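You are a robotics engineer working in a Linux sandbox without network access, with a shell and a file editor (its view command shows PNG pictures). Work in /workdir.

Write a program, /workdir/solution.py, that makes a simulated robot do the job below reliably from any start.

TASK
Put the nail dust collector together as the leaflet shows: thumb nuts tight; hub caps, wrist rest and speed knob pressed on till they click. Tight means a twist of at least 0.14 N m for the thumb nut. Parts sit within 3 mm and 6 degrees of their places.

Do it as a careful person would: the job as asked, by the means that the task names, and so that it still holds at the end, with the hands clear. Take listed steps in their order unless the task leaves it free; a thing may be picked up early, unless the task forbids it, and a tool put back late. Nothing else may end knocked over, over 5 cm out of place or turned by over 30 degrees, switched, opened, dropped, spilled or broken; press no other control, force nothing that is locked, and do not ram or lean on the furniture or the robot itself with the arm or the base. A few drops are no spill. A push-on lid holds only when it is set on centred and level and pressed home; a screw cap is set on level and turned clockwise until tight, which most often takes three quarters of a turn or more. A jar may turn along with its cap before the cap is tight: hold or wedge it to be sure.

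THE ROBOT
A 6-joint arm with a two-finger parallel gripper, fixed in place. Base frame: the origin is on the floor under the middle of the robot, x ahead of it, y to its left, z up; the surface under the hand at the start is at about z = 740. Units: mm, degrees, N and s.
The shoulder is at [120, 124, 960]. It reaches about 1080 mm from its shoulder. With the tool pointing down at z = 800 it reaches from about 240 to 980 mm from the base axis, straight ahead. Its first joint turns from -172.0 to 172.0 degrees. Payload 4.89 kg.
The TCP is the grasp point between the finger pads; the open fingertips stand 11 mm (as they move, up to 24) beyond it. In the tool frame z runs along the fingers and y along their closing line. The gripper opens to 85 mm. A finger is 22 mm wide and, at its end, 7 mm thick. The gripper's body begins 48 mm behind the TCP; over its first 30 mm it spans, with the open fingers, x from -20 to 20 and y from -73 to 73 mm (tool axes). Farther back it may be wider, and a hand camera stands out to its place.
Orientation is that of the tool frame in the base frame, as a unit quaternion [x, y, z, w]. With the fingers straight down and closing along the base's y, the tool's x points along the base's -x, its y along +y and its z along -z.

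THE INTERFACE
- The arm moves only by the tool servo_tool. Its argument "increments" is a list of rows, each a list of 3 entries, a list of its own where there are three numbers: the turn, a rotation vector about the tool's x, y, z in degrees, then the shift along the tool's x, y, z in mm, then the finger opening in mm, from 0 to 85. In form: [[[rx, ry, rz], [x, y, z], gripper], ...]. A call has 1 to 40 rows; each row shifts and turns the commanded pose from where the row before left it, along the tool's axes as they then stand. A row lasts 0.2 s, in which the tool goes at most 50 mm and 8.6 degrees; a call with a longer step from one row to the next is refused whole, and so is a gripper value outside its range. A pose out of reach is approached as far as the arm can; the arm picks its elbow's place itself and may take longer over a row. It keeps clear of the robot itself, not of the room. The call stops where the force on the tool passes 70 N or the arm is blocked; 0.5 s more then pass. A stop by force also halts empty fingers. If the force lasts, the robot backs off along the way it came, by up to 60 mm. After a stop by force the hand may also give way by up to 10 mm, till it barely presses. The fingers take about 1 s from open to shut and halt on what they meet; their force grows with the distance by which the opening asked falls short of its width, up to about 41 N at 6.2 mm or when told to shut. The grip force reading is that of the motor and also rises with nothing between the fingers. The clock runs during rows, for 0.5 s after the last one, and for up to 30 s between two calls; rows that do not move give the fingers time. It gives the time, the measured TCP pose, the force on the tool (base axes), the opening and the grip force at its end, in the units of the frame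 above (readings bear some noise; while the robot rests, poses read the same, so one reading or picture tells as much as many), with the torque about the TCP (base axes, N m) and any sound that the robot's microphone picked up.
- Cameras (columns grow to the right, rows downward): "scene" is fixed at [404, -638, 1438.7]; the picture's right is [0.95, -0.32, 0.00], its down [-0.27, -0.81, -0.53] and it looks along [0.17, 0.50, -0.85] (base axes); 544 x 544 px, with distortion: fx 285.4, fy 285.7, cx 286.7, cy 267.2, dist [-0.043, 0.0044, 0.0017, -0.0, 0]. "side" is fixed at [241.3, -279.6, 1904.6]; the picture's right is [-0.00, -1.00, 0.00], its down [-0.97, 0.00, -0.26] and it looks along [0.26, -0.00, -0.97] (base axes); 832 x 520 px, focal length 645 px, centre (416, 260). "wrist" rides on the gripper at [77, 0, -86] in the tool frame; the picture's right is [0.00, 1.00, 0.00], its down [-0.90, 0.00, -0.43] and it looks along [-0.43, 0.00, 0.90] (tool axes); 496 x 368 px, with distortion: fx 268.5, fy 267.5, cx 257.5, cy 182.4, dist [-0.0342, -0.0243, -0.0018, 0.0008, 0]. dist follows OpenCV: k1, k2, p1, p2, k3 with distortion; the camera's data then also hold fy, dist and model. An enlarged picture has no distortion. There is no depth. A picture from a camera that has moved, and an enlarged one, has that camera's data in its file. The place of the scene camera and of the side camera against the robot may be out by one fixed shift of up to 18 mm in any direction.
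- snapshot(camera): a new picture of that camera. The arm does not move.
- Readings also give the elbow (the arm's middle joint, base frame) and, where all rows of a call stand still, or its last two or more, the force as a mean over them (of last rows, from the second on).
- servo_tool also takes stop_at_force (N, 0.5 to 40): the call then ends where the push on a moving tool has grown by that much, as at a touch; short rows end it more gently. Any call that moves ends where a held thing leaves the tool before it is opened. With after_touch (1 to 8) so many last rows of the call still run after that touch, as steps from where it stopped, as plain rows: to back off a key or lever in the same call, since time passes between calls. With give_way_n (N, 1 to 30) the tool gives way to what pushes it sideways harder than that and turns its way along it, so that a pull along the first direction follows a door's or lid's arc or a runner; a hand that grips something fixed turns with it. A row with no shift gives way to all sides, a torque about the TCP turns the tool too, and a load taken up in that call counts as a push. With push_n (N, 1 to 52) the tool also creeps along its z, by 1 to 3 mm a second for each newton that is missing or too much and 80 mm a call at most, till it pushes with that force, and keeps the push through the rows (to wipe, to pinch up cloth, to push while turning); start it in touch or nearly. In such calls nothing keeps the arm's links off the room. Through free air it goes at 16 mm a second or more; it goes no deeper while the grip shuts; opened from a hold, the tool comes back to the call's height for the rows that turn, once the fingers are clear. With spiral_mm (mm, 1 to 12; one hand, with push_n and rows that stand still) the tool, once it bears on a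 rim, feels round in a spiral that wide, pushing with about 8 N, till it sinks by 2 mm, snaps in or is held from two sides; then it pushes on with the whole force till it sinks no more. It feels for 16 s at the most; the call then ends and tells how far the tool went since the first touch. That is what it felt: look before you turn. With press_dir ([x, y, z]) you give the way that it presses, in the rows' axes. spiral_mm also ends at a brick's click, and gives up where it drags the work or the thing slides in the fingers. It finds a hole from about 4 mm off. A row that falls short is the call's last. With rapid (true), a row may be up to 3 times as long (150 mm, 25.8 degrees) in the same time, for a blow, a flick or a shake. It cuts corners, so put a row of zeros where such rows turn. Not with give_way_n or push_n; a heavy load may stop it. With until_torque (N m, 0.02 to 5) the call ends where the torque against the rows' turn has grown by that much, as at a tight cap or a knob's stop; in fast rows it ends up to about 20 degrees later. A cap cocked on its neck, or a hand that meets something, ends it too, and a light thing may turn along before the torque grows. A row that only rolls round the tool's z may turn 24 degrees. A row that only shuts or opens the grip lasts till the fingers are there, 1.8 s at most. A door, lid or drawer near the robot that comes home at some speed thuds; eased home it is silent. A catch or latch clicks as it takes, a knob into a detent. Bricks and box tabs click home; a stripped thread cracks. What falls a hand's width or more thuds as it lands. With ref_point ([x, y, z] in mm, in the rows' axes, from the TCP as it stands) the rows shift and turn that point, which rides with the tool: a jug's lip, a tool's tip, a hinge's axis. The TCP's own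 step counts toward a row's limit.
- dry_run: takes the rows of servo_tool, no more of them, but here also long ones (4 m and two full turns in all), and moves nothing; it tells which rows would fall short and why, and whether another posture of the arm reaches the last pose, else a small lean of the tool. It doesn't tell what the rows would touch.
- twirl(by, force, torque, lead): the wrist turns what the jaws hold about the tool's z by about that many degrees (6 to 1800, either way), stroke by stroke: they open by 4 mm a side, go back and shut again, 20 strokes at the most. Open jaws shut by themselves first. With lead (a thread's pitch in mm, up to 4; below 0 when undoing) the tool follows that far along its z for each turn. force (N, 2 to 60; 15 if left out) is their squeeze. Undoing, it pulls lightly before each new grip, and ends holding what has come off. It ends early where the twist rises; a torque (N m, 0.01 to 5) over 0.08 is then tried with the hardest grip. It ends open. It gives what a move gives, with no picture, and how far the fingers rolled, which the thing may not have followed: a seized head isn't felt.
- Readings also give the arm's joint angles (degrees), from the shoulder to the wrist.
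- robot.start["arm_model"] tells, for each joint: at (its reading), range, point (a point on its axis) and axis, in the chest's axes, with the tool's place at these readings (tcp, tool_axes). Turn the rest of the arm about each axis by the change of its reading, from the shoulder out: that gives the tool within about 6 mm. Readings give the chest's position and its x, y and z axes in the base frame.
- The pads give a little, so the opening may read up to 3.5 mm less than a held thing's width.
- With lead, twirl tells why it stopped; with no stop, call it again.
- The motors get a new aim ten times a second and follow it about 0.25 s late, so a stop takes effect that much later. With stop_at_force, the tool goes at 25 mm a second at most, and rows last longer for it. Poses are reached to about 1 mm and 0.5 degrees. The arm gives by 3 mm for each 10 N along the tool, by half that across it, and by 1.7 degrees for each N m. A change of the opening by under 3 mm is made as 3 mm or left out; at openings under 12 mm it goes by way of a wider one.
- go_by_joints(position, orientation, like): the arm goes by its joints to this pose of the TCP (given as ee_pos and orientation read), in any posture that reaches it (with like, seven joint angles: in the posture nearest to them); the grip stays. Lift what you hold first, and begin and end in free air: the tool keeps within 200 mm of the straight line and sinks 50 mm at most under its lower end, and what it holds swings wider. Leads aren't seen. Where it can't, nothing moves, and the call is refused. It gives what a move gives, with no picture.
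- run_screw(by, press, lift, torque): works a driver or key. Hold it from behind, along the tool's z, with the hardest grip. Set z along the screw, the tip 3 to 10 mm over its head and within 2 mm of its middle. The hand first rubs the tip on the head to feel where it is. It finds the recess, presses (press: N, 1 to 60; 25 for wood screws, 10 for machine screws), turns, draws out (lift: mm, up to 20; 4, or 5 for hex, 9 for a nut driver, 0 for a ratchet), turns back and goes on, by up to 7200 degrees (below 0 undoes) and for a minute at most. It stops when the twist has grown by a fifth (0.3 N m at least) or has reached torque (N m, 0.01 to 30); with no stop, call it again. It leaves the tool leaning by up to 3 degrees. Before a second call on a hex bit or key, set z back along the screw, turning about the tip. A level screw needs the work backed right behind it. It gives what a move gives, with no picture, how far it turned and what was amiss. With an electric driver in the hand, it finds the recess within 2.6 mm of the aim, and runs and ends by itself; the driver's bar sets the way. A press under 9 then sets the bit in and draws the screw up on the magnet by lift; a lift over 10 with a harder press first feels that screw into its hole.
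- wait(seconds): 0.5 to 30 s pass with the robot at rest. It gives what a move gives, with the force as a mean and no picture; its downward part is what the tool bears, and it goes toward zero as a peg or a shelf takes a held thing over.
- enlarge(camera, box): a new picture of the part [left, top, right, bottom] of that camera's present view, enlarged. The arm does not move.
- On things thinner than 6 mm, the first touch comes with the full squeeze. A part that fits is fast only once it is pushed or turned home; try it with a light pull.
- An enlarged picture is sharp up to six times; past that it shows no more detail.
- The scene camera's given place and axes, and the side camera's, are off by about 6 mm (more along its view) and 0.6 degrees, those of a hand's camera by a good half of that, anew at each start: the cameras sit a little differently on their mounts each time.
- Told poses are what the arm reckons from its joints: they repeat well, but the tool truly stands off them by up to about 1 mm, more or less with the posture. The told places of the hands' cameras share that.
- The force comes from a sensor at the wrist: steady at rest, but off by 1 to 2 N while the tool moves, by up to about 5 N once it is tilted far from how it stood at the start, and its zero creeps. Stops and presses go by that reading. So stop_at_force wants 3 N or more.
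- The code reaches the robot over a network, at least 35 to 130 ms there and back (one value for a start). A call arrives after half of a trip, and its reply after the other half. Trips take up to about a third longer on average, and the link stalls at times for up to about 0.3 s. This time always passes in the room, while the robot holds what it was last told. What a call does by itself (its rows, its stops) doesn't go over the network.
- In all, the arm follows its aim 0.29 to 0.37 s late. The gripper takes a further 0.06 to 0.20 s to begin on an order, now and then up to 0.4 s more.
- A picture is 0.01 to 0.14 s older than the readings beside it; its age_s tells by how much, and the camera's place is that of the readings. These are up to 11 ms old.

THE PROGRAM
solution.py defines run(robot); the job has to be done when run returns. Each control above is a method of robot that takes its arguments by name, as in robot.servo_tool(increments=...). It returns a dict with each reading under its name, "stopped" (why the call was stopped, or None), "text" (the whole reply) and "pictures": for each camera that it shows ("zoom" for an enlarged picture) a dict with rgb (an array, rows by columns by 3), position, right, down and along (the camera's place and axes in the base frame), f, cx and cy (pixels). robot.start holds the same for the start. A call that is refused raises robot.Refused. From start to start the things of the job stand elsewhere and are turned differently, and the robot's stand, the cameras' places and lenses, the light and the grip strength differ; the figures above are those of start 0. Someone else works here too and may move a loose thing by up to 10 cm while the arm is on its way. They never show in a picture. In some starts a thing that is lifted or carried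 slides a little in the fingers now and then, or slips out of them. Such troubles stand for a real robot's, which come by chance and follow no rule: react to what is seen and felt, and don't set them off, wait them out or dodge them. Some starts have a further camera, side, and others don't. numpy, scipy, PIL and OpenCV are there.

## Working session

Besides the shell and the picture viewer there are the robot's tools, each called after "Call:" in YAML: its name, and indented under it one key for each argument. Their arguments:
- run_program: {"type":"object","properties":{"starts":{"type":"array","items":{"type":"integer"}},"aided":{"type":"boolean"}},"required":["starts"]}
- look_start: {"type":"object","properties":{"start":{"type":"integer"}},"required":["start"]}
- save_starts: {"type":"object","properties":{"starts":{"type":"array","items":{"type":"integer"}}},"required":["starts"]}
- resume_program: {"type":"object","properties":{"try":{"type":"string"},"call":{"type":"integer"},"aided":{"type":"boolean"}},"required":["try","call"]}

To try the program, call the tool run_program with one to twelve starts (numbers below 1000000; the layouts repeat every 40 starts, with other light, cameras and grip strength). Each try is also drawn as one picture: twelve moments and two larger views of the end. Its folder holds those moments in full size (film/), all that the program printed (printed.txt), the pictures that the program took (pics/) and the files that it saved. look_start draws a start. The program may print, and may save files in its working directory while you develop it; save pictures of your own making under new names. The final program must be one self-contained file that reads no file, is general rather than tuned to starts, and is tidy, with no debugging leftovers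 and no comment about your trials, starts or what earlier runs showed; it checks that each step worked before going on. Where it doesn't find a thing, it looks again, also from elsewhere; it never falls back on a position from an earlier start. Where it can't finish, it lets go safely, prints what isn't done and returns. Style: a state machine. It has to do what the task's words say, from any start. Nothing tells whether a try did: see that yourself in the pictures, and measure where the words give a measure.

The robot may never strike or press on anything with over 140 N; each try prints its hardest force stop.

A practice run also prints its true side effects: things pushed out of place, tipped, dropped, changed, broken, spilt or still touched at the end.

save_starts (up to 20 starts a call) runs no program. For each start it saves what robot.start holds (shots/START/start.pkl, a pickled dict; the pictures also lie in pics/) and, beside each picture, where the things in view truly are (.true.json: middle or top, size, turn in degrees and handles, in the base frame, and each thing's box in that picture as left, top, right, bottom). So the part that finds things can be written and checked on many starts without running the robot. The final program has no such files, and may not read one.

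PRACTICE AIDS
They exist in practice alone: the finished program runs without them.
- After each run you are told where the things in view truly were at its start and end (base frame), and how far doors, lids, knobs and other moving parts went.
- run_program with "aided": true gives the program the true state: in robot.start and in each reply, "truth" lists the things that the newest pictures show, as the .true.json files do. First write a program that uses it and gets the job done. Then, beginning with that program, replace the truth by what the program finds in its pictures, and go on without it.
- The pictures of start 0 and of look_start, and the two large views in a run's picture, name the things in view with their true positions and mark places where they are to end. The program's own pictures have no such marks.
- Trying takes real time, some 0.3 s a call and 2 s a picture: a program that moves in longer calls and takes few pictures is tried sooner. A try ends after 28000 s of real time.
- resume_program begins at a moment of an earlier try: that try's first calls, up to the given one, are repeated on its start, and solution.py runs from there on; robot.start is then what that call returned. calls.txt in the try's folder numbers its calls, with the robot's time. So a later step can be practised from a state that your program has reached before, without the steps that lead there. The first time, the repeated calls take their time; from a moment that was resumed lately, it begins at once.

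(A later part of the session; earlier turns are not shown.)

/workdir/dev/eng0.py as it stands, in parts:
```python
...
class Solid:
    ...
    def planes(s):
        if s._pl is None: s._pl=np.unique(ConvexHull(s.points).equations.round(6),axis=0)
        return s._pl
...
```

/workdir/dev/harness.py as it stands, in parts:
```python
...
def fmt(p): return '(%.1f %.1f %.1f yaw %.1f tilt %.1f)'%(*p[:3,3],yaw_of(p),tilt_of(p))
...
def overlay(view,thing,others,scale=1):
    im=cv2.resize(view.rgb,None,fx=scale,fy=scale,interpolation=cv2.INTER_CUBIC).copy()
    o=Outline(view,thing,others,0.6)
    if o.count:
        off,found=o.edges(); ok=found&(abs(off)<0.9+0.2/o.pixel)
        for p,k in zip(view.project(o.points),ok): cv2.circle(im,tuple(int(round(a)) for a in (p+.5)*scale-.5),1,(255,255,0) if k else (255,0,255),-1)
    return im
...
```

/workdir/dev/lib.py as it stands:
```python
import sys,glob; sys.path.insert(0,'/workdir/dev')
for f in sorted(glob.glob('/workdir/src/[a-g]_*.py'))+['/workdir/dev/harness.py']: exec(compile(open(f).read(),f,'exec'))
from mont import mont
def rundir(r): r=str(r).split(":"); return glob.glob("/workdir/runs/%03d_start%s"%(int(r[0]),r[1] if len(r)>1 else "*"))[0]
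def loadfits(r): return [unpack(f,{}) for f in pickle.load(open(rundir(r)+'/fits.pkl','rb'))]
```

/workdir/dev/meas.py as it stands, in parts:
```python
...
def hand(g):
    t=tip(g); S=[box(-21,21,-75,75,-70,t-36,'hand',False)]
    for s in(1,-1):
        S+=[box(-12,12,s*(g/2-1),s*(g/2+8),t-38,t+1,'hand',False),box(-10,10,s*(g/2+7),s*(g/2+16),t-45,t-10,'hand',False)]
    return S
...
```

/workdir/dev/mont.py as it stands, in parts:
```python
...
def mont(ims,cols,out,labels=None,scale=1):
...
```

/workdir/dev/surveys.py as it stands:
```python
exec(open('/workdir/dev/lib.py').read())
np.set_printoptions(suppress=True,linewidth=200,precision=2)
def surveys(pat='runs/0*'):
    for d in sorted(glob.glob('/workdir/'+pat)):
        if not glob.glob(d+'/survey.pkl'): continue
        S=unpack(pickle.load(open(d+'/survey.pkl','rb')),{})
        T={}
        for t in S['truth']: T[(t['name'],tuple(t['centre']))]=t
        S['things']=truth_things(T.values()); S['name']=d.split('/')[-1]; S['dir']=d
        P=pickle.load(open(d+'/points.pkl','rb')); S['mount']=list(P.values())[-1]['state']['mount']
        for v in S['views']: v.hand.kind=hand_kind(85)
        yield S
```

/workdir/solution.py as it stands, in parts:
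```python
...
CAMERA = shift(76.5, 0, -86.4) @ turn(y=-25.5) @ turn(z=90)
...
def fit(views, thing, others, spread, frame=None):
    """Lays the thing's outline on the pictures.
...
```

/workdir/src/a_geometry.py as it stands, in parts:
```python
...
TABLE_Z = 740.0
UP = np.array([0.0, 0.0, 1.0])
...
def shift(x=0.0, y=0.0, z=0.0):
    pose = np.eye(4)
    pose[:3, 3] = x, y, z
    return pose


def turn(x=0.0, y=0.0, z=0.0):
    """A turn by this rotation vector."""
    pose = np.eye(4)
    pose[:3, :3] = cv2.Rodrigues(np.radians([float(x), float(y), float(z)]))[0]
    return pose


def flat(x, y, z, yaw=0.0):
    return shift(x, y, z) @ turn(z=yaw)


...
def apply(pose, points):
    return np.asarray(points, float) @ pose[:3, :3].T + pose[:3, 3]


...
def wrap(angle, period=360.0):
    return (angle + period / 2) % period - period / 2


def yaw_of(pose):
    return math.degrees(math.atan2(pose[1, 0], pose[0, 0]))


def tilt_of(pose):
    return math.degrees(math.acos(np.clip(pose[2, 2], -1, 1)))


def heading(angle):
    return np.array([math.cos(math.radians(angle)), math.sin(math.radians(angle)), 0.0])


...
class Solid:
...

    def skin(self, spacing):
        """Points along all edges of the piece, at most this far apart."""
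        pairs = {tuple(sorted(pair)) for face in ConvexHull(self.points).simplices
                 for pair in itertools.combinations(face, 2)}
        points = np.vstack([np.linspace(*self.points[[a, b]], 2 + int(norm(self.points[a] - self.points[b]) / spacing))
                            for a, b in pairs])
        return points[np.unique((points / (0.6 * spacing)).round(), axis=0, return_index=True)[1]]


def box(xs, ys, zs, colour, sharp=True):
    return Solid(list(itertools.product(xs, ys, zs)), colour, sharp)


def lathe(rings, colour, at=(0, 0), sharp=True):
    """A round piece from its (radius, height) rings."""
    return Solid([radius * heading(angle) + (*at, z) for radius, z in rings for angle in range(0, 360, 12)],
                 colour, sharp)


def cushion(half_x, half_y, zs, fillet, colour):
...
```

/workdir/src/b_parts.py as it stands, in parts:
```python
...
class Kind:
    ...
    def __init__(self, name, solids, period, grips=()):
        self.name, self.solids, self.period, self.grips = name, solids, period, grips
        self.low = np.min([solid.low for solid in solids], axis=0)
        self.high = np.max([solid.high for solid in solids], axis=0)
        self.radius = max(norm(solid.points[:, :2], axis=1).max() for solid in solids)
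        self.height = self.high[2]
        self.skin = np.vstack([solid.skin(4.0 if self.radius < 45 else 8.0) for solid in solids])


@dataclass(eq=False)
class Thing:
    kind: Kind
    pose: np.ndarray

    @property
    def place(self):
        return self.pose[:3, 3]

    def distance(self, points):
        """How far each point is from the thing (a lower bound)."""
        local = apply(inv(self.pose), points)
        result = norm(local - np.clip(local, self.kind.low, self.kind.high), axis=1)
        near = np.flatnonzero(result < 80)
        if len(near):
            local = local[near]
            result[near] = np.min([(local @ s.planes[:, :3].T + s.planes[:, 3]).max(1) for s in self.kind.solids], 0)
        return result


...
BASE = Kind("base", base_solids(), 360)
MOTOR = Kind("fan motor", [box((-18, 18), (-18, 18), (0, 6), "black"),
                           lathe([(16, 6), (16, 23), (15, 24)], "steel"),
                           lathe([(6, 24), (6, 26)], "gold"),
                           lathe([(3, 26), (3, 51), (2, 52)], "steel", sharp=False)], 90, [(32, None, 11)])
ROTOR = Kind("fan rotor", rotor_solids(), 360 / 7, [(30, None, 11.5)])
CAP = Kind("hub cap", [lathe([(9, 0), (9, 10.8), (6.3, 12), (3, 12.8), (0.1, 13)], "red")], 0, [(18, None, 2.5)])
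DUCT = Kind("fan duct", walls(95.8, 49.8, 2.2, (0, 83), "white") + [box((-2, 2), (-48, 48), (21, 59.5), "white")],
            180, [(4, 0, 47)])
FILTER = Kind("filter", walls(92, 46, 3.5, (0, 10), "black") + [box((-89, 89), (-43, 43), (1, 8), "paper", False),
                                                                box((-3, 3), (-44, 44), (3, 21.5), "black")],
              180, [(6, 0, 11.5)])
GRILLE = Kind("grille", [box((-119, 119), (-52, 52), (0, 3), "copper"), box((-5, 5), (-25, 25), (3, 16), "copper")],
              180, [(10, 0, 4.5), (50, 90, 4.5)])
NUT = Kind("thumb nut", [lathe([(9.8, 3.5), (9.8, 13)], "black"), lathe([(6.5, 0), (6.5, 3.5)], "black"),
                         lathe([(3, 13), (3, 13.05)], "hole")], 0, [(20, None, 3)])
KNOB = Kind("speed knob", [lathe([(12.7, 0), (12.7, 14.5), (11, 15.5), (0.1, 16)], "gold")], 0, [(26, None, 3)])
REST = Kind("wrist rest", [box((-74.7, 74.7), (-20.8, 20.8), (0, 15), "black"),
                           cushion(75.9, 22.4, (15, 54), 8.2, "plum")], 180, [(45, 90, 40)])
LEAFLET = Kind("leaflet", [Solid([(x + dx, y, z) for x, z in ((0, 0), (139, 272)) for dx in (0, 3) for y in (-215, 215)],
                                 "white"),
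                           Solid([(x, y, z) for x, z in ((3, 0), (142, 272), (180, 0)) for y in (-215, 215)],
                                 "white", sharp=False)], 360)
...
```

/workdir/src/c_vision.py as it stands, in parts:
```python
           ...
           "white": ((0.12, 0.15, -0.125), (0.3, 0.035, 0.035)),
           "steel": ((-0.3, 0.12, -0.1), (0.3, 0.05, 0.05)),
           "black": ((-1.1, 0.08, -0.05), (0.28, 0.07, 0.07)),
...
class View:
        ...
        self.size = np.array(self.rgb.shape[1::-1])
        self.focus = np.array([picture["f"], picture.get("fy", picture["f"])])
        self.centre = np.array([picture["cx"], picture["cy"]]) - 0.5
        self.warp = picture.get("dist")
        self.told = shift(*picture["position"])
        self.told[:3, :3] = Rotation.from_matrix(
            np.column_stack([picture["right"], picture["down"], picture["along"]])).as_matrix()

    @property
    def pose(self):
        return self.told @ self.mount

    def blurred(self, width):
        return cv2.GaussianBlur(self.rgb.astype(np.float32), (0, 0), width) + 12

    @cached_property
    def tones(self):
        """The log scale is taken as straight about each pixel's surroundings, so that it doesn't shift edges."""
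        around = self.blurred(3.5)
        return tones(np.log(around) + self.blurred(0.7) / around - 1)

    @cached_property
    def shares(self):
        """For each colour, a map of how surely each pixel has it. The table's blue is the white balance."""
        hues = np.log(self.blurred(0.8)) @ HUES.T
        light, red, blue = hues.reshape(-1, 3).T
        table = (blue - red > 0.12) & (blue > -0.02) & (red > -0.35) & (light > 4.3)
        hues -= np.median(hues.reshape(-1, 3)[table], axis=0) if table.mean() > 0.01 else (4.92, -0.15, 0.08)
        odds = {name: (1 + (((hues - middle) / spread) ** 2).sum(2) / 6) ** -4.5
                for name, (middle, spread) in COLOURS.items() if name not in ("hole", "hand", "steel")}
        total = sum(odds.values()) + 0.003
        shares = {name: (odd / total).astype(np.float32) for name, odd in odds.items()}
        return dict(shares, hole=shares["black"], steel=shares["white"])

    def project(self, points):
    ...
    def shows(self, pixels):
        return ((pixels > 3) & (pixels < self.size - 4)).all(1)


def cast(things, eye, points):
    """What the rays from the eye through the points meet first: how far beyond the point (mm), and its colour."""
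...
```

View /workdir/tmp/a.png

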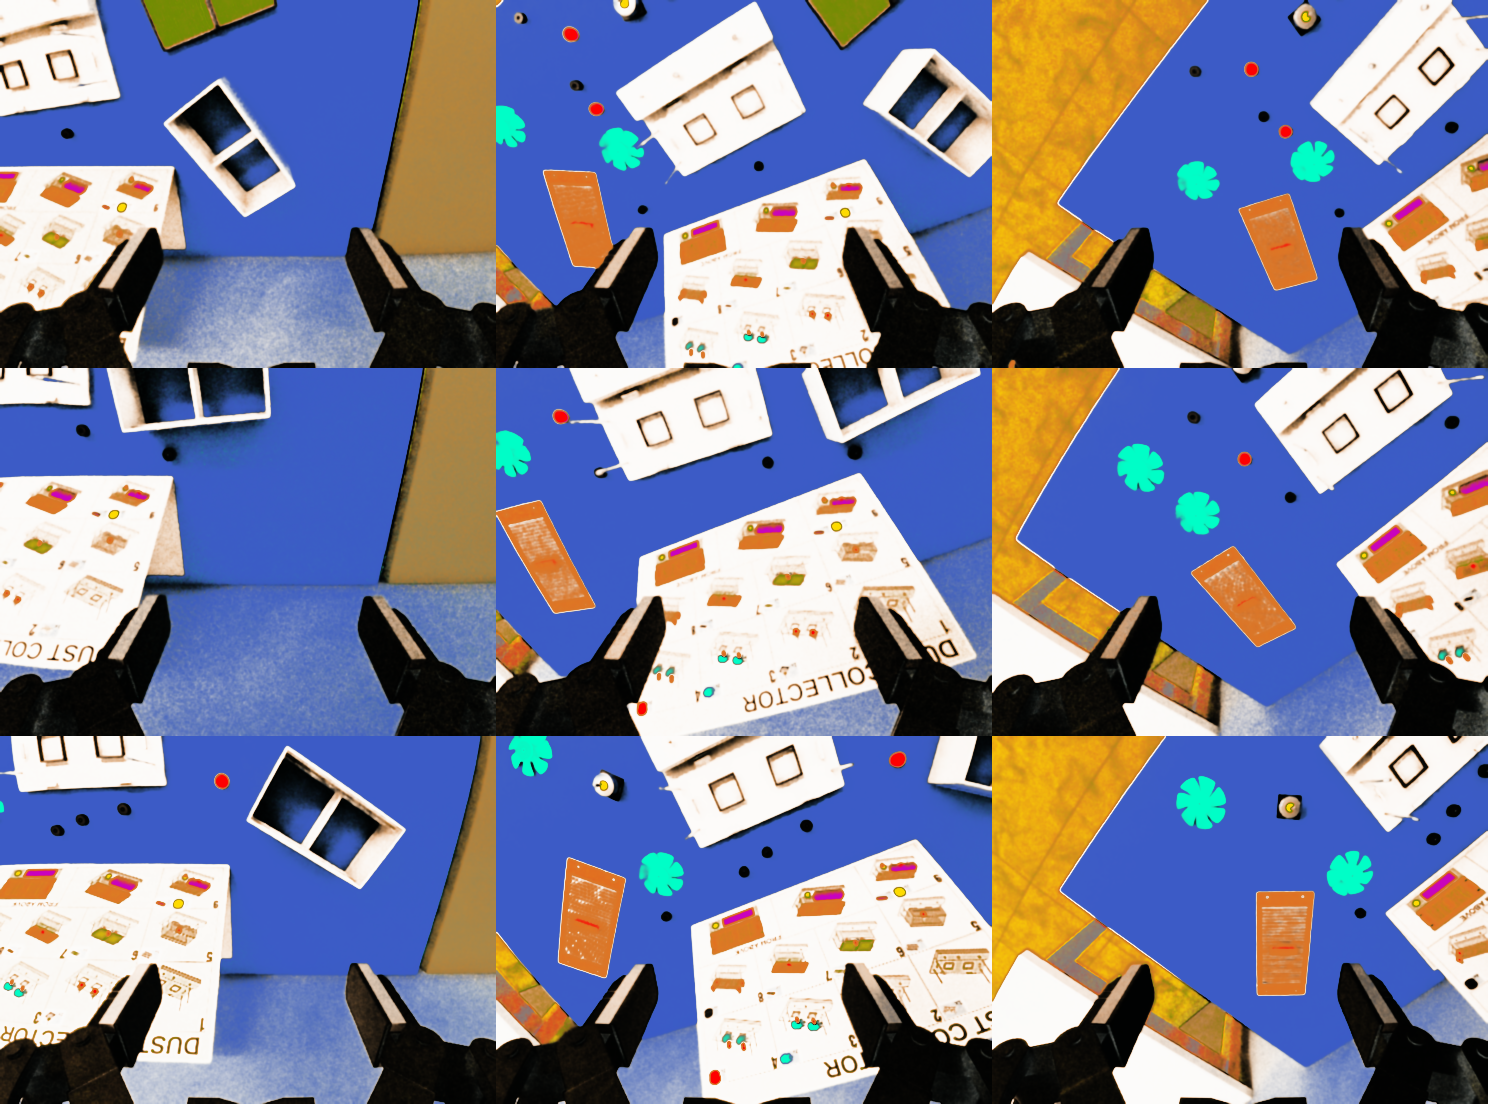

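```bash
cd /workdir && cat > src/d_search.py <<'E'
# ---------------------------------------------------------------- seeing: finding things

def cover(view, things, grow):
    """A map of the pixels that these things take up, grown by some pixels."""
    mask = np.zeros(view.size[::-1], np.uint8)
    for thing in things:
        for solid in thing.kind.solids:
            points = apply(thing.pose, solid.rim)
            local = apply(inv(view.pose), points)
            points = points[(local[:, 2] > 10) & (norm(local[:, :2], axis=1) < 3 * local[:, 2])]
            if len(points) > 2:
                cv2.fillConvexPoly(mask, cv2.convexHull(view.project(points).round().astype(np.int32)), 1)
    return cv2.dilate(mask, np.ones((2 * grow + 1, 2 * grow + 1), np.uint8))


def likeness(views, thing, others):
    """How well the pictures' colours agree with the thing where it should show (0 to 1), and how much of it shows."""
    points = apply(thing.pose, thing.kind.filling[0])
    agreed, shown = [], np.zeros(len(points), bool)
    for view in views:
        pixels, eye = view.project(points), view.pose[:3, 3]
        beyond, colours = cast([thing], eye, points)
        seen = view.shows(pixels) & (beyond < cast([view.hand, *others], eye, points)[0]) & (colours != "table")
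        agreed += [view.shares[colour][y, x] for colour, (x, y) in zip(colours[seen], pixels[seen].round().astype(int))]
        shown |= seen
    return np.mean(agreed) if agreed else 0.0, shown.mean()


class Chart:
    """The colours that the views show over a patch of the table, level by level, where no known thing hides them."""

    def __init__(self, views, known, middle, half, cell):
        self.views, self.known, self.cell = views, known, cell
        self.low = np.asarray(middle[:2]) - half
        self.grid = np.stack(np.meshgrid(*(np.arange(low, low + 2 * size, cell)
                                           for low, size in zip(self.low, np.broadcast_to(half, 2)))), axis=-1)
        self.clear = [1 - np.maximum(cover(view, known, 1), cover(view, [view.hand], 7)).astype(np.float32)
                      for view in views]
        self.pixels, self.levels = {}, {}

    def level(self, colour, z):
        """The share of this colour at this height; a guess of a third where nothing shows."""
        if z not in self.pixels:
            points = np.column_stack([self.grid.reshape(-1, 2), np.full(self.grid[..., 0].size, z)])
            self.pixels[z] = [view.project(points).reshape(self.grid.shape).astype(np.float32) for view in self.views]
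        if (colour, z) not in self.levels:
            share, weight = 0.02, 0.06
            for view, clear, pixels in zip(self.views, self.clear, self.pixels[z]):
                share = share + cv2.remap(view.shares[colour] * clear, pixels, None, cv2.INTER_LINEAR)
                weight = weight + cv2.remap(clear, pixels, None, cv2.INTER_LINEAR)
            self.levels[colour, z] = share / weight
        return self.levels[colour, z]

    def mean(self, points, colours, yaw, step):
        """For each place on the chart: the mean share of the points' colours, with the points turned and set there."""
        cells = (apply(turn(z=yaw), points)[:, :2] / self.cell).round().astype(int)
        rows, columns = self.grid.shape[:2]
        total = np.zeros((rows, columns), np.float32)
        for (x, y), z, colour in zip(cells, points[:, 2], colours):
            level = self.level(colour, step * round(z / step))
            if abs(x) < columns and abs(y) < rows:
                total[max(0, -y):rows - max(0, y), max(0, -x):columns - max(0, x)] += \
                    level[max(0, y):rows + min(0, y), max(0, x):columns + min(0, x)]
        return total / len(points)

    def guesses(self, kind, lying, count):
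        """The likeliest poses of such a thing; lying is its pose but for its place and turn on the chart."""
        inside, colours = apply(lying, kind.filling[0][:70]), kind.filling[1][:70]
        skin = apply(lying, kind.skin)
        bottom, height = skin[:, 2].min(), np.ptp(skin[:, 2])
        outward = np.array([heading(angle) for angle in range(0, 360, 12)])
        corners = skin[ConvexHull(skin[:, :2]).vertices, :2]
        sides = ConvexHull(corners).equations
        slopes = np.maximum(outward[:, :2] @ sides[:, :2].T, 1e-6)
        middle = corners.mean(0)
        reach = ((5 + 0.1 * kind.radius - sides[:, 2] - sides[:, :2] @ middle) / slopes).min(1)
        ring = outward * reach[:, None] + (*middle, bottom + min(height / 2, 20))
        period = (kind.period if kind.period >= 90 else 1) if lying[2, 2] > 0.9 else 360
        step = max(6, round(height / 10))
        best, yaws = np.zeros(self.grid.shape[:2], np.float32), np.zeros(self.grid.shape[:2])
        for yaw in np.arange(0, period, np.clip(500 / kind.radius, 3, 22.5)):
            if bottom < TABLE_Z + 1:
                around = self.mean(ring, ["table"] * len(ring), yaw, step)
            else:
                around = 1 - self.mean(ring, [colours[0]] * len(ring), yaw, step)
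            score = self.mean(inside, colours, yaw, step) * (0.25 + 0.75 * around)
            yaws[score > best] = yaw
            best = np.maximum(best, score)
        found = []
        while len(found) < count and best.max() > 0.25:
            row, column = np.unravel_index(best.argmax(), best.shape)
            found.append((best[row, column], flat(*self.grid[row, column], 0, yaws[row, column]) @ lying))
            best[norm(self.grid - self.grid[row, column], axis=2) < max(16, 0.8 * kind.radius)] = 0
        return found
E
python3 - <<'E'
s=open('/workdir/src/a_geometry.py').read()
a=s.index('    def skin(self'); b=s.index('def box(')
s=s[:a]+'''    def skin(self, spacing):
        """Points along all edges of the piece, at most this far apart."""
        pairs = {tuple(sorted(pair)) for face in ConvexHull(self.points).simplices
                 for pair in itertools.combinations(face, 2)}
        points = np.vstack([np.linspace(*self.points[[a, b]], 2 + int(norm(self.points[a] - self.points[b]) / spacing))
                            for a, b in pairs])
        return points[np.unique((points / (0.6 * spacing)).round(), axis=0, return_index=True)[1]]

    @cached_property
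    def rim(self):
        return self.points if norm(self.high - self.low) < 100 else np.vstack([self.points, self.skin(25)])

    def inside(self, count):
        """Random points within the piece."""
        points = np.random.default_rng(0).uniform(self.low, self.high, (200 * count, 3))
        return points[(points @ self.planes[:, :3].T + self.planes[:, 3]).max(1) < 0][:count]


'''+s[b:]
open('/workdir/src/a_geometry.py','w').write(s)
s=open('/workdir/src/b_parts.py').read()
s=s.replace('''for solid in solids])


@dataclass(eq=False)
class Thing:''','''for solid in solids])

    @cached_property
    def filling(self):
        """Points spread through the thing, in random order, and their colours."""
        solids = [solid for solid in self.solids if solid.colour != "hole"]
        areas = np.array([ConvexHull(solid.points).area * (1 if solid.sharp else 0.3) for solid in solids])
        groups = [solid.inside(math.ceil(200 * share)) for solid, share in zip(solids, areas / areas.sum())]
        colours = np.repeat([solid.colour for solid in solids], [len(group) for group in groups])
        order = np.random.default_rng(0).permutation(len(colours))
        return np.vstack(groups)[order], colours[order]


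@dataclass(eq=False)
class Thing:''')
open('/workdir/src/b_parts.py','w').write(s)
E
cat > tmp/d1.py <<'E'
exec(open('/workdir/dev/surveys.py').read())
for S in surveys('runs/'+(sys.argv[1] if len(sys.argv)>1 else '0*')):
    V=S['views']; known=[]; t0=time.time(); print(S['name'])
    for kind,n,cell in ((LEAFLET,1,8),(BASE,1,6),(DUCT,1,5),(GRILLE,1,5),(FILTER,1,5),(REST,1,5),(ROTOR,2,4),(MOTOR,2,3),(KNOB,1,3),(CAP,2,3),(NUT,4,3)):
        if kind is DUCT:
            for v in V: v.mount=S['mount']; v.hand.pose=v.pose@inv(CAMERA)
        ch=Chart(V,known,(720,-230),(520,720),cell); G=ch.guesses(kind,shift(z=TABLE_Z),n+2); out=[]; R=[]
        for sc,p in G:
            t,q=fit(V,Thing(kind,p),known,(2*cell+3,2*cell+3,0,0,0,min(kind.period/2,np.clip(600/kind.radius,4,30))))
            l,sh=likeness(V,t,known); R.append((sc*q*l,sc,q,l,t))
        R.sort(key=lambda r:-r[0])
        for i,(s,sc,q,l,t) in enumerate(R):
            c=[x for x in S['things'] if x.kind is kind]; e=''
            if c:
                x=min(c,key=lambda x:norm(x.place-t.place)); e='e%.0f/%.0f'%(norm(x.place-t.place),wrap(yaw_of(t.pose)-yaw_of(x.pose),kind.period) if kind.period else 0)
            else: e=fmt(t.pose)
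            out.append(('' if i<n else 'X')+'[%.2f q%.2f l%.2f %s]'%(sc,q,l,e))
        known+=[r[4] for r in R[:n]]
        print('  ',kind.name,' '.join(out[:n+1]))
    print('   time %.1f'%(time.time()-t0), 'furthest behind leaflet edge %.0f'%max(apply(inv(known[0].pose)@t.pose,t.kind.skin)[:,0].max() for t in S['things']))
E
python3 tmp/d1.py '013_start1*'
```

```text
013_start10
   leaflet [0.51 q0.15 l0.77 (1058.1 -443.3 740.0 yaw -178.9 tilt 0.0)] X[0.50 q0.14 l0.54 (801.8 -444.6 740.0 yaw 104.7 tilt 0.0)]
   base [0.79 q0.59 l0.82 e5/0] X[0.47 q0.19 l0.76 e489/176]
   fan duct [0.44 q0.70 l0.72 e1/-0] X[0.32 q0.23 l0.42 e94/-0]
   grille [0.76 q0.95 l0.81 e2/-0] X[0.41 q0.55 l0.49 e112/-0]
   filter [0.58 q0.85 l0.67 e2/-0] X[0.36 q0.28 l0.31 e225/-79]
   wrist rest [0.53 q0.84 l0.95 e1/0] X[0.40 q0.30 l0.61 e70/-3]
   fan rotor [0.85 q0.83 l0.94 e1/0] [0.80 q0.81 l0.94 e1/1] X[0.41 q0.19 l0.65 e24/12]
   fan motor [0.32 q0.79 l0.40 e2/1] [0.29 q0.73 l0.36 e2/0] X[0.28 q0.21 l0.41 e304/11]
   speed knob [0.58 q0.94 l0.72 e2/0] X[0.25 q0.00 l0.00 e502/0]
   hub cap [0.69 q0.94 l0.83 e1/0] [0.59 q0.97 l0.80 e2/0] X[0.25 q0.07 l0.00 e177/0]
   thumb nut [0.83 q0.78 l0.89 e2/0] [0.83 q0.64 l0.90 e1/0] [0.81 q0.65 l0.86 e2/0] [0.77 q0.65 l0.84 e2/0] X[0.47 q0.40 l0.60 e94/0]
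   time 9.4 furthest behind leaflet edge 644
013_start13
   leaflet [0.48 q0.17 l0.68 (1089.8 -310.2 740.0 yaw -172.0 tilt 0.0)] X[0.48 q0.13 l0.57 (823.2 -170.6 740.0 yaw -88.8 tilt 0.0)]
   base [0.80 q0.67 l0.84 e4/-0] X[0.44 q0.39 l0.75 e364/-99]
   fan duct [0.49 q0.74 l0.76 e0/0] X[0.39 q0.28 l0.51 e88/-1]
   grille [0.66 q0.95 l0.79 e2/-0] X[0.37 q0.43 l0.49 e111/-0]
   filter [0.64 q0.77 l0.70 e1/0] X[0.32 q0.49 l0.40 e85/-0]
   wrist rest [0.59 q0.99 l0.96 e0/0] X[0.37 q0.50 l0.71 e50/0]
   fan rotor [0.87 q0.85 l0.95 e1/-0] [0.84 q0.83 l0.96 e1/1] X[0.40 q0.21 l0.72 e17/-18]
   fan motor [0.27 q0.14 l0.70 e156/45] [0.27 q0.41 l0.05 e273/19] X[0.26 q0.22 l0.00 e226/18]
   speed knob [0.69 q0.78 l0.82 e2/0]
   hub cap [0.75 q0.84 l0.86 e1/0] [0.65 q0.86 l0.83 e2/0] X[0.25 q0.24 l0.00 e417/0]
   thumb nut [0.82 q0.82 l0.88 e1/0] [0.83 q0.75 l0.88 e1/0] [0.55 q0.42 l0.67 e158/0] [0.52 q0.31 l0.62 e216/0] X[0.44 q0.34 l0.58 e199/0]
   time 9.1 furthest behind leaflet edge 607
013_start14
   leaflet [0.54 q0.16 l0.78 (1007.4 -384.6 740.0 yaw 175.3 tilt 0.0)] X[0.47 q0.10 l0.68 (815.2 -328.1 740.0 yaw -15.1 tilt 0.0)]
   base [0.81 q0.55 l0.84 e3/0] X[0.59 q0.17 l0.79 e586/17]
   fan duct [0.57 q0.73 l0.84 e1/0] X[0.36 q0.35 l0.47 e95/0]
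   grille [0.80 q0.99 l0.85 e1/0] X[0.44 q0.64 l0.63 e113/0]
   filter [0.53 q0.80 l0.70 e1/-0] X[0.29 q0.16 l0.14 e154/-13]
   wrist rest [0.50 q0.95 l0.98 e0/-0] X[0.40 q0.44 l0.73 e52/-0]
   fan rotor [0.90 q0.80 l0.95 e1/1] [0.84 q0.85 l0.95 e1/0] X[0.40 q0.20 l0.73 e15/-17]
   fan motor [0.33 q0.76 l0.44 e1/1] [0.31 q0.88 l0.39 e1/-1] X[0.29 q0.14 l0.65 e470/-19]
   speed knob [0.69 q0.94 l0.80 e1/0] X[0.26 q0.94 l0.81 e1/0]
   hub cap [0.76 q1.00 l0.86 e1/0] [0.75 q0.97 l0.86 e0/0] X[0.26 q0.00 l0.02 e60/0]
   thumb nut [0.69 q1.00 l0.97 e1/0] [0.85 q0.81 l0.91 e0/0] [0.78 q0.85 l0.82 e1/0] [0.80 q0.78 l0.81 e0/0] X[0.43 q0.33 l0.90 e59/0]
   time 9.5 furthest behind leaflet edge 633
013_start15
   leaflet [0.53 q0.23 l0.63 (739.6 -408.7 740.0 yaw 90.3 tilt 0.0)] X[0.52 q0.18 l0.74 (1038.0 -335.7 740.0 yaw 175.4 tilt 0.0)]
   base [0.56 q0.18 l0.81 e457/178] X[0.53 q0.16 l0.78 e518/111]
   fan duct [0.50 q0.77 l0.84 e1/0] X[0.42 q0.30 l0.73 e290/-90]
   grille [0.68 q0.96 l0.73 e0/-0] X[0.38 q0.68 l0.52 e110/0]
   filter [0.52 q0.88 l0.73 e1/0] X[0.33 q0.37 l0.24 e82/-90]
   wrist rest [0.54 q0.67 l0.98 e1/-0] X[0.43 q0.26 l0.67 e58/-3]
   fan rotor [0.86 q0.86 l0.95 e1/0] [0.83 q0.84 l0.95 e1/0] X[0.39 q0.25 l0.76 e18/12]
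   fan motor [0.31 q0.83 l0.40 e0/-0] [0.29 q0.13 l0.70 e334/31] X[0.29 q0.11 l0.68 e350/27]
   speed knob [0.70 q0.91 l0.81 e2/0] X[0.26 q0.31 l0.57 e760/0]
   hub cap [0.82 q1.00 l0.88 e1/0] [0.74 q1.00 l0.88 e1/0] X[0.25 q0.26 l0.00 e150/0]
   thumb nut [0.85 q0.88 l0.90 e1/0] [0.84 q0.88 l0.90 e2/0] [0.85 q0.87 l0.88 e0/0] [0.42 q0.43 l0.86 e79/0] X[0.51 q0.39 l0.56 e96/0]
   time 9.8 furthest behind leaflet edge 465
```

```bash
cd /workdir && python3 - <<'E'
s=open('/workdir/src/b_parts.py').read()
s=s.replace('''        solids = [solid for solid in self.solids if solid.colour != "hole"]
        areas = np.array([ConvexHull(solid.points).area * (1 if solid.sharp else 0.3) for solid in solids])
''','''        solids = [solid for solid in self.solids if solid.sharp and solid.colour != "hole"]
        areas = np.array([ConvexHull(solid.points).area for solid in solids])
''').replace('(1, 8), "paper", False)','(1, 8), "paper")')
open('/workdir/src/b_parts.py','w').write(s)
s=open('/workdir/src/d_search.py').read()
a=s.index('    def guesses(')
s=s[:a]+'''    def guesses(self, lying, count):
        """The likeliest poses of a thing that lies like this one, but elsewhere and turned."""
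        kind = lying.kind
        inside, colours, ring = pattern(lying)
        period = (kind.period if kind.period >= 90 else 1) if tilt_of(lying.pose) < 20 else 360
        step = max(6, round(kind.height / 10))
        best, yaws = np.zeros(self.grid.shape[:2], np.float32), np.zeros(self.grid.shape[:2])
        for yaw in np.arange(0, period, np.clip(500 / kind.radius, 3, 22.5)):
            if lying.bottom < TABLE_Z + 1:
                around = self.mean(ring, ["table"] * len(ring), yaw, step)
            else:
                around = 1 - self.mean(ring, [max(colours, key=list(colours).count)] * len(ring), yaw, step)
            score = self.mean(inside, colours, yaw, step) * (0.25 + 0.75 * around)
            yaws[score > best] = yaw
            best = np.maximum(best, score)
        found = []
        while len(found) < count and best.max() > 0.2:
            row, column = np.unravel_index(best.argmax(), best.shape)
            found.append((best[row, column], flat(*self.grid[row, column], 0, yaws[row, column]) @ lying.pose))
            best[norm(self.grid - self.grid[row, column], axis=2) < np.clip(0.8 * kind.radius, 16, 60)] = 0
        return found
'''
s=s.replace('''class Chart:''','''def pattern(thing):
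    """Points in the thing whose colour shows from above, their colours, and a ring of points just outside it."""
    inside, colours = apply(thing.pose, thing.kind.filling[0]), thing.kind.filling[1]
    on_top = cast([thing], thing.place + 1e4 * UP, inside)[1]
    shown = np.flatnonzero((on_top == colours) | (on_top == "hole"))[:70]
    skin = apply(thing.pose, thing.kind.skin)
    sides = ConvexHull(skin[:, :2]).equations
    depths = skin[:, :2] @ sides[:, :2].T + sides[:, 2]
    outer = np.random.default_rng(0).permutation(np.flatnonzero(depths.max(1) > -1.5))[:50]
    ring = skin[outer]
    ring[:, :2] += (5 + 0.07 * thing.kind.radius) * sides[depths[outer].argmax(1), :2]
    return inside[shown], colours[shown], ring


class Chart:''').replace('share, weight = 0.02, 0.06','share, weight = 0.015, 0.06').replace('a guess of a third','a guess of a quarter')
open('/workdir/src/d_search.py','w').write(s)
s=open('/workdir/src/b_parts.py').read()
s=s.replace('''    def distance(self, points):''','''    @property
    def skin(self):
        return apply(self.pose, self.kind.skin)

    @property
    def bottom(self):
        return self.skin[:, 2].min()

    def distance(self, points):''')
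open('/workdir/src/b_parts.py','w').write(s)
s=open('/workdir/src/c_vision.py').read()
s=s.replace('steel=shares["white"])','steel=shares["white"] + shares["black"] / 2)')
open('/workdir/src/c_vision.py','w').write(s)
s=open('tmp/d1.py').read()
s=s.replace('ch.guesses(kind,shift(z=TABLE_Z),n+2)','ch.guesses(Thing(kind,shift(z=TABLE_Z)),n+2)')
open('tmp/d1.py','w').write(s)
E
python3 tmp/d1.py '013_start1*'
```

```text
013_start10
   leaflet [0.48 q0.16 l0.82 (1018.4 -455.7 740.0 yaw -174.2 tilt 0.0)] X[0.56 q0.13 l0.76 (1038.0 -388.4 740.0 yaw -163.2 tilt 0.0)]
   base [0.81 q0.55 l0.82 e4/0] X[0.59 q0.20 l0.79 e457/174]
   fan duct [0.43 q0.70 l0.72 e1/-0] X[0.35 q0.29 l0.46 e66/90]
   grille [0.76 q0.97 l0.81 e2/-0] X[0.45 q0.59 l0.70 e63/-0]
   filter [0.64 q0.85 l0.70 e2/-0] X[0.41 q0.46 l0.45 e64/89]
   wrist rest [0.71 q0.84 l0.95 e1/0] X[0.50 q0.33 l0.61 e73/1]
   fan rotor [0.85 q0.83 l0.94 e1/0] [0.80 q0.81 l0.94 e1/1] X[0.39 q0.22 l0.64 e23/4]
   fan motor [0.41 q0.79 l0.49 e2/1] [0.31 q0.23 l0.51 e296/25] X[0.31 q0.19 l0.46 e277/-34]
   speed knob [0.56 q0.94 l0.72 e2/0] X[0.23 q0.94 l0.72 e2/0]
   hub cap [0.66 q0.94 l0.83 e1/0] [0.57 q0.97 l0.79 e2/0] X[0.23 q0.93 l0.79 e2/0]
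   thumb nut [0.81 q0.78 l0.89 e2/0] [0.80 q0.64 l0.90 e1/0] [0.78 q0.65 l0.86 e2/0] [0.74 q0.65 l0.84 e2/0] X[0.44 q0.33 l0.71 e145/0]
   time 9.7 furthest behind leaflet edge 607
013_start13
   leaflet [0.50 q0.16 l0.80 (1100.0 -291.3 740.0 yaw 175.9 tilt 0.0)] X[0.46 q0.17 l0.73 (1058.3 -255.9 740.0 yaw -156.4 tilt 0.0)]
   base [0.81 q0.23 l0.76 e4/-180] X[0.53 q0.18 l0.62 e53/-90]
   fan duct [0.47 q0.74 l0.76 e0/0] X[0.33 q0.28 l0.51 e87/-1]
   grille [0.66 q0.95 l0.79 e2/-0] X[0.40 q0.51 l0.61 e76/-0]
   filter [0.67 q0.77 l0.72 e1/0] X[0.42 q0.42 l0.48 e65/90]
   wrist rest [0.78 q0.99 l0.96 e0/0] X[0.49 q0.50 l0.72 e49/0]
   fan rotor [0.86 q0.85 l0.95 e1/-0] [0.83 q0.83 l0.96 e1/1] X[0.38 q0.21 l0.72 e17/-18]
   fan motor [0.35 q0.89 l0.42 e1/-1] [0.30 q0.72 l0.38 e2/-0] X[0.31 q0.16 l0.50 e270/-11]
   speed knob [0.66 q0.76 l0.82 e2/0] X[0.26 q0.27 l0.55 e585/0]
   hub cap [0.70 q0.84 l0.86 e1/0] [0.62 q0.86 l0.83 e2/0]
   thumb nut [0.80 q0.82 l0.88 e1/0] [0.79 q0.75 l0.88 e1/0] [0.38 q0.43 l0.73 e263/0] [0.39 q0.33 l0.65 e270/0] X[0.41 q0.38 l0.50 e166/0]
   time 9.4 furthest behind leaflet edge 614
013_start14
   leaflet [0.59 q0.15 l0.72 (948.0 -350.1 740.0 yaw 164.2 tilt 0.0)] X[0.54 q0.11 l0.82 (1005.1 -317.6 740.0 yaw -176.8 tilt 0.0)]
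   base [0.82 q0.53 l0.84 e3/0] X[0.61 q0.17 l0.76 e529/-176]
   fan duct [0.56 q0.79 l0.84 e0/0] X[0.33 q0.35 l0.47 e95/0]
   grille [0.81 q0.99 l0.85 e1/0] X[0.56 q0.57 l0.66 e56/0]
   filter [0.64 q0.80 l0.73 e1/-0] X[0.39 q0.47 l0.48 e64/-90]
   wrist rest [0.74 q0.95 l0.98 e0/-0] X[0.53 q0.50 l0.76 e41/-0]
   fan rotor [0.89 q0.80 l0.95 e1/1] [0.83 q0.85 l0.95 e1/0] X[0.38 q0.19 l0.74 e20/13]
   fan motor [0.46 q0.81 l0.52 e1/-0] [0.42 q0.88 l0.46 e1/-1] X[0.37 q0.15 l0.53 e378/17]
   speed knob [0.67 q0.94 l0.80 e1/0] X[0.26 q0.94 l0.81 e1/0]
   hub cap [0.75 q1.00 l0.86 e1/0] [0.69 q0.97 l0.86 e0/0]
   thumb nut [0.65 q1.00 l0.97 e1/0] [0.81 q0.82 l0.91 e0/0] [0.77 q0.85 l0.82 e1/0] [0.78 q0.78 l0.82 e0/0] X[0.41 q0.16 l0.60 e181/0]
   time 10.2 furthest behind leaflet edge 619
013_start15
   leaflet [0.57 q0.30 l0.66 (674.1 -193.0 740.0 yaw 177.8 tilt 0.0)] X[0.51 q0.22 l0.80 (1036.0 -334.6 740.0 yaw 176.3 tilt 0.0)]
   base [0.57 q0.17 l0.75 e479/-94] X[0.57 q0.16 l0.77 e502/-93]
   fan duct [0.39 q0.14 l0.61 e246/-82] X[0.37 q0.12 l0.64 e340/-87]
   grille [0.68 q0.97 l0.74 e0/-0] X[0.43 q0.60 l0.54 e68/-0]
   filter [0.21 q0.44 l0.02 e520/-7] X[0.21 q0.36 l0.02 e567/-7]
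   wrist rest [0.46 q0.83 l0.92 e3/0] X[0.40 q0.12 l0.67 e60/16]
   fan rotor [0.87 q0.86 l0.95 e1/0] [0.83 q0.83 l0.95 e0/-0] X[0.41 q0.17 l0.78 e15/-25]
   fan motor [0.42 q0.80 l0.48 e1/0] [0.43 q0.16 l0.68 e352/26] X[0.40 q0.04 l0.74 e161/-2]
   speed knob [0.67 q0.91 l0.81 e2/0] X[0.28 q0.31 l0.57 e760/0]
   hub cap [0.71 q1.00 l0.88 e1/0] [0.58 q1.00 l0.89 e0/0]
   thumb nut [0.60 q0.87 l0.88 e0/0] [0.75 q0.64 l0.83 e0/0] [0.55 q0.67 l0.59 e2/0] [0.44 q0.60 l0.61 e1/0] X[0.36 q0.29 l0.45 e162/0]
   time 9.0 furthest behind leaflet edge 221
```

```bash
cd /workdir && cat > tmp/c3.py <<'E'
exec(open('/workdir/dev/surveys.py').read())
PAL={"table":(60,90,200),"white":(255,255,255),"black":(0,0,0),"teal":(0,255,200),"red":(255,0,0),"gold":(255,220,0),"plum":(200,0,200),"copper":(220,120,40),"paper":(100,140,0)}
ims=[]
for S in surveys('runs/013_start[12]*'):
    n=0
    for v in S['views']:
        v.mount=S['mount']
        tot=sum(v.shares[c] for c in PAL); cm=(sum(v.shares[c][...,None]*np.array(p) for c,p in PAL.items())+(1-tot)[...,None]*128).astype(np.uint8)
        for t in S['things']:
            if t.kind is MOTOR:
                x,y=v.project([t.place+15*UP])[0].astype(int)
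                if 30<x<466 and 30<y<230 and n<4: n+=1; ims.append(np.hstack([v.rgb[y-24:y+24,x-24:x+24],cm[y-24:y+24,x-24:x+24]]))
mont(ims,4,'tmp/a.png',scale=3)
E
python3 tmp/c3.py
```

```text
(no output)
```

View /workdir/tmp/a.png

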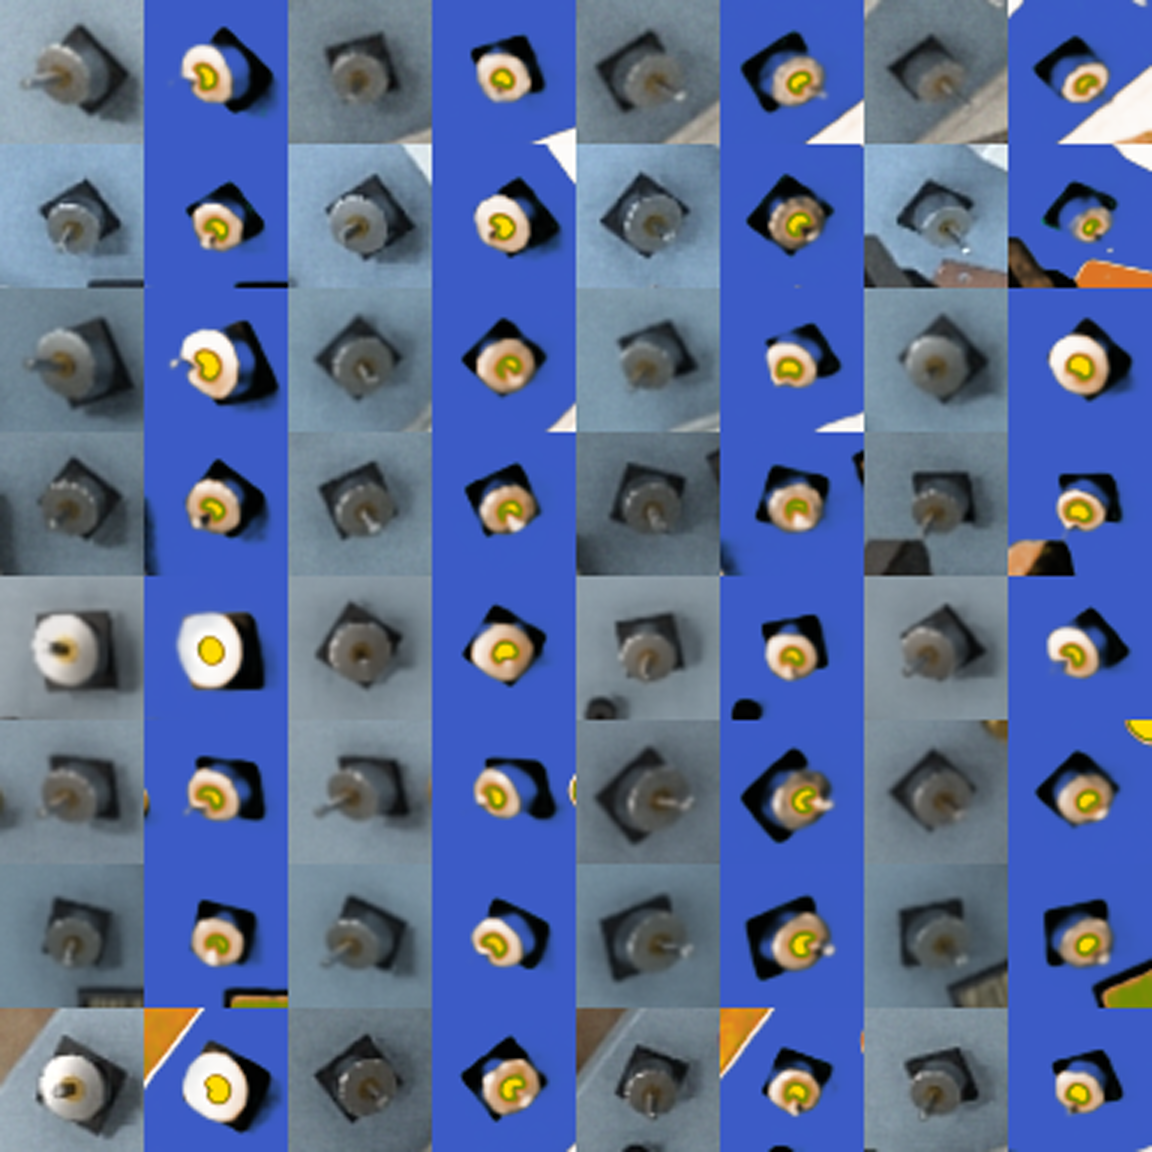

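```bash
cd /workdir && python3 - <<'E'
s=open('/workdir/src/c_vision.py').read()
s=s.replace('if name not in ("hole", "hand", "steel")}','if name not in ("hole", "hand")}')
s=s.replace('''        return dict(shares, hole=shares["black"], steel=shares["white"] + shares["black"] / 2)''','''        white, steel, black = shares["white"], shares["steel"], shares["black"]
        return dict(shares, white=white + 0.8 * steel, steel=steel + white + 0.5 * black,
                    black=black + 0.3 * steel, hole=black + 0.3 * steel)''')
s=s.replace('"steel": ((-0.3, 0.12, -0.1), (0.3, 0.05, 0.05))','"steel": ((-0.35, 0.13, -0.11), (0.25, 0.04, 0.04))')
open('/workdir/src/c_vision.py','w').write(s)
s=open('/workdir/src/d_search.py').read()
s=s.replace('''    on_top = cast([thing], thing.place + 1e4 * UP, inside)[1]
''','''    beyond, on_top = cast([thing], thing.place + 1e4 * UP, inside)
    inside[:, 2] += np.minimum(-beyond, 15)
''').replace('share, weight = 0.015, 0.06','share, weight = 0.02, 0.05').replace('a guess of a quarter','a guess')
s=s.replace('''        period = (kind.period if kind.period >= 90 else 1) if tilt_of(lying.pose) < 20 else 360
''','''        period = (kind.period if kind.period >= 90 else 1) if tilt_of(lying.pose) < 20 else 360
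        first, last = (-60, 60) if kind is LEAFLET else (0, period)
''').replace('np.arange(0, period, np.clip','np.arange(first, last, np.clip')
open('/workdir/src/d_search.py','w').write(s)
s=open('tmp/d1.py').read()
s=s.replace('''            t,q=fit(V,Thing(kind,p),known,(2*cell+3,2*cell+3,0,0,0,min(kind.period/2,np.clip(600/kind.radius,4,30))))
''','''            t,q=max((fit(V,Thing(kind,p@turn(z=a)),known,(2*cell+3,2*cell+3,0,0,0,min(kind.period/2,np.clip(600/kind.radius,4,30)))) for a in ((0,180) if kind is BASE else (0,))),key=lambda r:r[1])
''')
open('tmp/d1.py','w').write(s)
E
python3 tmp/d1.py '013_start1*'
```

```text
013_start10
   leaflet [0.43 q0.43 l0.82 (894.7 -451.9 740.0 yaw -1.4 tilt 0.0)] X[0.40 q0.10 l0.54 (628.5 -464.7 740.0 yaw 27.6 tilt 0.0)]
   base [0.81 q0.56 l0.83 e4/0] X[0.49 q0.20 l0.64 e52/0]
   fan duct [0.48 q0.70 l0.78 e1/-0] X[0.37 q0.28 l0.49 e66/90]
   grille [0.71 q0.95 l0.73 e2/-0] X[0.41 q0.58 l0.63 e84/-0]
   filter [0.62 q0.85 l0.68 e2/-0] X[0.41 q0.46 l0.44 e64/89]
   wrist rest [0.71 q0.84 l0.95 e1/0] X[0.50 q0.08 l0.61 e59/15]
   fan rotor [0.86 q0.83 l0.94 e1/0] [0.82 q0.81 l0.94 e1/1] X[0.39 q0.17 l0.75 e20/18]
   fan motor [0.56 q0.79 l0.64 e2/1] [0.55 q0.75 l0.58 e2/0] X[0.36 q0.18 l0.68 e163/-40]
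   speed knob [0.54 q0.94 l0.72 e2/0] X[0.31 q0.00 l0.00 e460/0]
   hub cap [0.65 q0.94 l0.83 e1/0] [0.62 q0.97 l0.79 e2/0] X[0.33 q0.10 l0.00 e102/0]
   thumb nut [0.71 q0.80 l0.88 e2/0] [0.73 q0.64 l0.89 e1/0] [0.69 q0.65 l0.83 e2/0] [0.63 q0.66 l0.84 e2/0] X[0.45 q0.48 l0.61 e99/0]
   time 10.0 furthest behind leaflet edge -10
013_start13
   leaflet [0.45 q0.78 l0.74 (987.4 -301.5 740.0 yaw -0.6 tilt 0.0)] X[0.41 q0.12 l0.53 (694.1 -386.8 740.0 yaw 2.1 tilt 0.0)]
   base [0.81 q0.66 l0.86 e4/-0] X[0.56 q0.18 l0.60 e53/90]
   fan duct [0.50 q0.78 l0.80 e1/0] X[0.35 q0.33 l0.50 e64/-90]
   grille [0.59 q0.95 l0.71 e2/-0] X[0.41 q0.45 l0.46 e60/0]
   filter [0.65 q0.77 l0.70 e1/0] X[0.42 q0.49 l0.45 e85/0]
   wrist rest [0.77 q0.99 l0.96 e0/0] X[0.50 q0.50 l0.72 e49/0]
   fan rotor [0.87 q0.85 l0.95 e1/-0] [0.84 q0.83 l0.96 e1/1] X[0.39 q0.22 l0.68 e23/3]
   fan motor [0.61 q0.89 l0.57 e1/-1] [0.50 q0.72 l0.53 e2/-1] X[0.33 q0.17 l0.47 e249/-1]
   speed knob [0.60 q0.76 l0.82 e2/0] X[0.31 q0.38 l0.00 e374/0]
   hub cap [0.72 q0.88 l0.86 e1/0] [0.65 q0.86 l0.83 e2/0] X[0.32 q0.20 l0.00 e94/0]
   thumb nut [0.74 q0.82 l0.87 e1/0] [0.72 q0.80 l0.87 e1/0] [0.73 q0.75 l0.89 e2/0] [0.66 q0.71 l0.88 e1/0] X[0.45 q0.43 l0.71 e485/0]
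   time 9.0 furthest behind leaflet edge -20
013_start14
   leaflet [0.49 q0.42 l0.78 (834.8 -348.5 740.0 yaw -2.3 tilt 0.0)] X[0.43 q0.12 l0.80 (902.5 -334.8 740.0 yaw -32.4 tilt 0.0)]
   base [0.84 q0.54 l0.85 e3/0] X[0.51 q0.14 l0.61 e55/1]
   fan duct [0.57 q0.70 l0.86 e1/0] X[0.37 q0.28 l0.54 e64/-90]
   grille [0.76 q0.99 l0.80 e1/0] X[0.49 q0.59 l0.57 e62/0]
   filter [0.63 q0.80 l0.71 e1/-0] X[0.41 q0.46 l0.42 e64/89]
   wrist rest [0.74 q0.95 l0.98 e0/-0] X[0.53 q0.50 l0.76 e41/-0]
   fan rotor [0.90 q0.80 l0.95 e1/1] [0.84 q0.85 l0.95 e1/0] X[0.41 q0.19 l0.65 e24/-2]
   fan motor [0.63 q0.81 l0.67 e1/-0] [0.61 q0.88 l0.61 e1/-1] X[0.36 q0.23 l0.56 e310/43]
   speed knob [0.62 q0.94 l0.80 e1/0] X[0.31 q0.14 l0.00 e591/0]
   hub cap [0.77 q1.00 l0.86 e1/0] [0.68 q0.97 l0.86 e0/0] X[0.33 q0.13 l0.00 e385/0]
   thumb nut [0.64 q1.00 l0.97 e1/0] [0.72 q0.79 l0.90 e0/0] [0.66 q0.83 l0.78 e1/0] [0.65 q0.80 l0.80 e0/0] X[0.45 q0.27 l0.64 e446/0]
   time 9.1 furthest behind leaflet edge 75
013_start15
   leaflet [0.41 q0.46 l0.76 (877.2 -330.6 740.0 yaw -2.4 tilt 0.0)] X[0.37 q0.11 l0.79 (953.1 -322.2 740.0 yaw -35.7 tilt 0.0)]
   base [0.82 q0.80 l0.87 e3/0] X[0.54 q0.20 l0.65 e50/90]
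   fan duct [0.56 q0.77 l0.87 e1/0] X[0.39 q0.27 l0.50 e64/89]
   grille [0.60 q0.98 l0.64 e0/-0] X[0.40 q0.59 l0.46 e97/-0]
   filter [0.57 q0.88 l0.71 e1/0] X[0.40 q0.35 l0.43 e69/86]
   wrist rest [0.74 q0.67 l0.98 e1/-0] X[0.54 q0.25 l0.74 e48/-1]
   fan rotor [0.87 q0.86 l0.95 e1/0] [0.83 q0.82 l0.95 e1/-0] X[0.38 q0.22 l0.71 e22/9]
   fan motor [0.63 q0.85 l0.61 e0/-1] [0.58 q0.78 l0.64 e1/-1] X[0.37 q0.16 l0.48 e188/16]
   speed knob [0.59 q0.91 l0.81 e2/0] X[0.32 q0.38 l0.44 e389/0]
   hub cap [0.75 q1.00 l0.88 e1/0] [0.72 q1.00 l0.88 e1/0] X[0.32 q0.31 l0.05 e261/0]
   thumb nut [0.77 q0.88 l0.89 e1/0] [0.72 q0.88 l0.89 e2/0] [0.74 q0.87 l0.87 e0/0] [0.66 q0.68 l0.85 e0/0] X[0.41 q0.25 l0.73 e148/0]
   time 9.1 furthest behind leaflet edge -39
```

```bash
cd /workdir && cat > tmp/o1.py <<'E'
exec(open('/workdir/dev/surveys.py').read())
ims=[];L=[];seen={}
for r in ('8','9','11:12','11:19','11:32','11:33'):
    for f in loadfits(r):
        k=(f['state'],f['thing'].kind.name)
        if f['state']=='locate' and seen.get(k,0)<1:
            seen[k]=seen.get(k,0)+1
            t,q=fit(f['views'],f['result'],f['others'],(1.5,1.5,0,0,0,2 if f['result'].kind.period else 0))
            ims.append(overlay(f['views'][0],t,f['others'])); L.append('%s %.2f'%(k[1],q)); print(f['views'][0].rgb.shape)
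mont(ims,3,'tmp/a.png',labels=L)
E
python3 tmp/o1.py
```

```text
(369, 496, 3)
(369, 496, 3)
(369, 496, 3)
(369, 496, 3)
(369, 496, 3)
(369, 496, 3)
(369, 496, 3)
(369, 496, 3)
(369, 496, 3)
```

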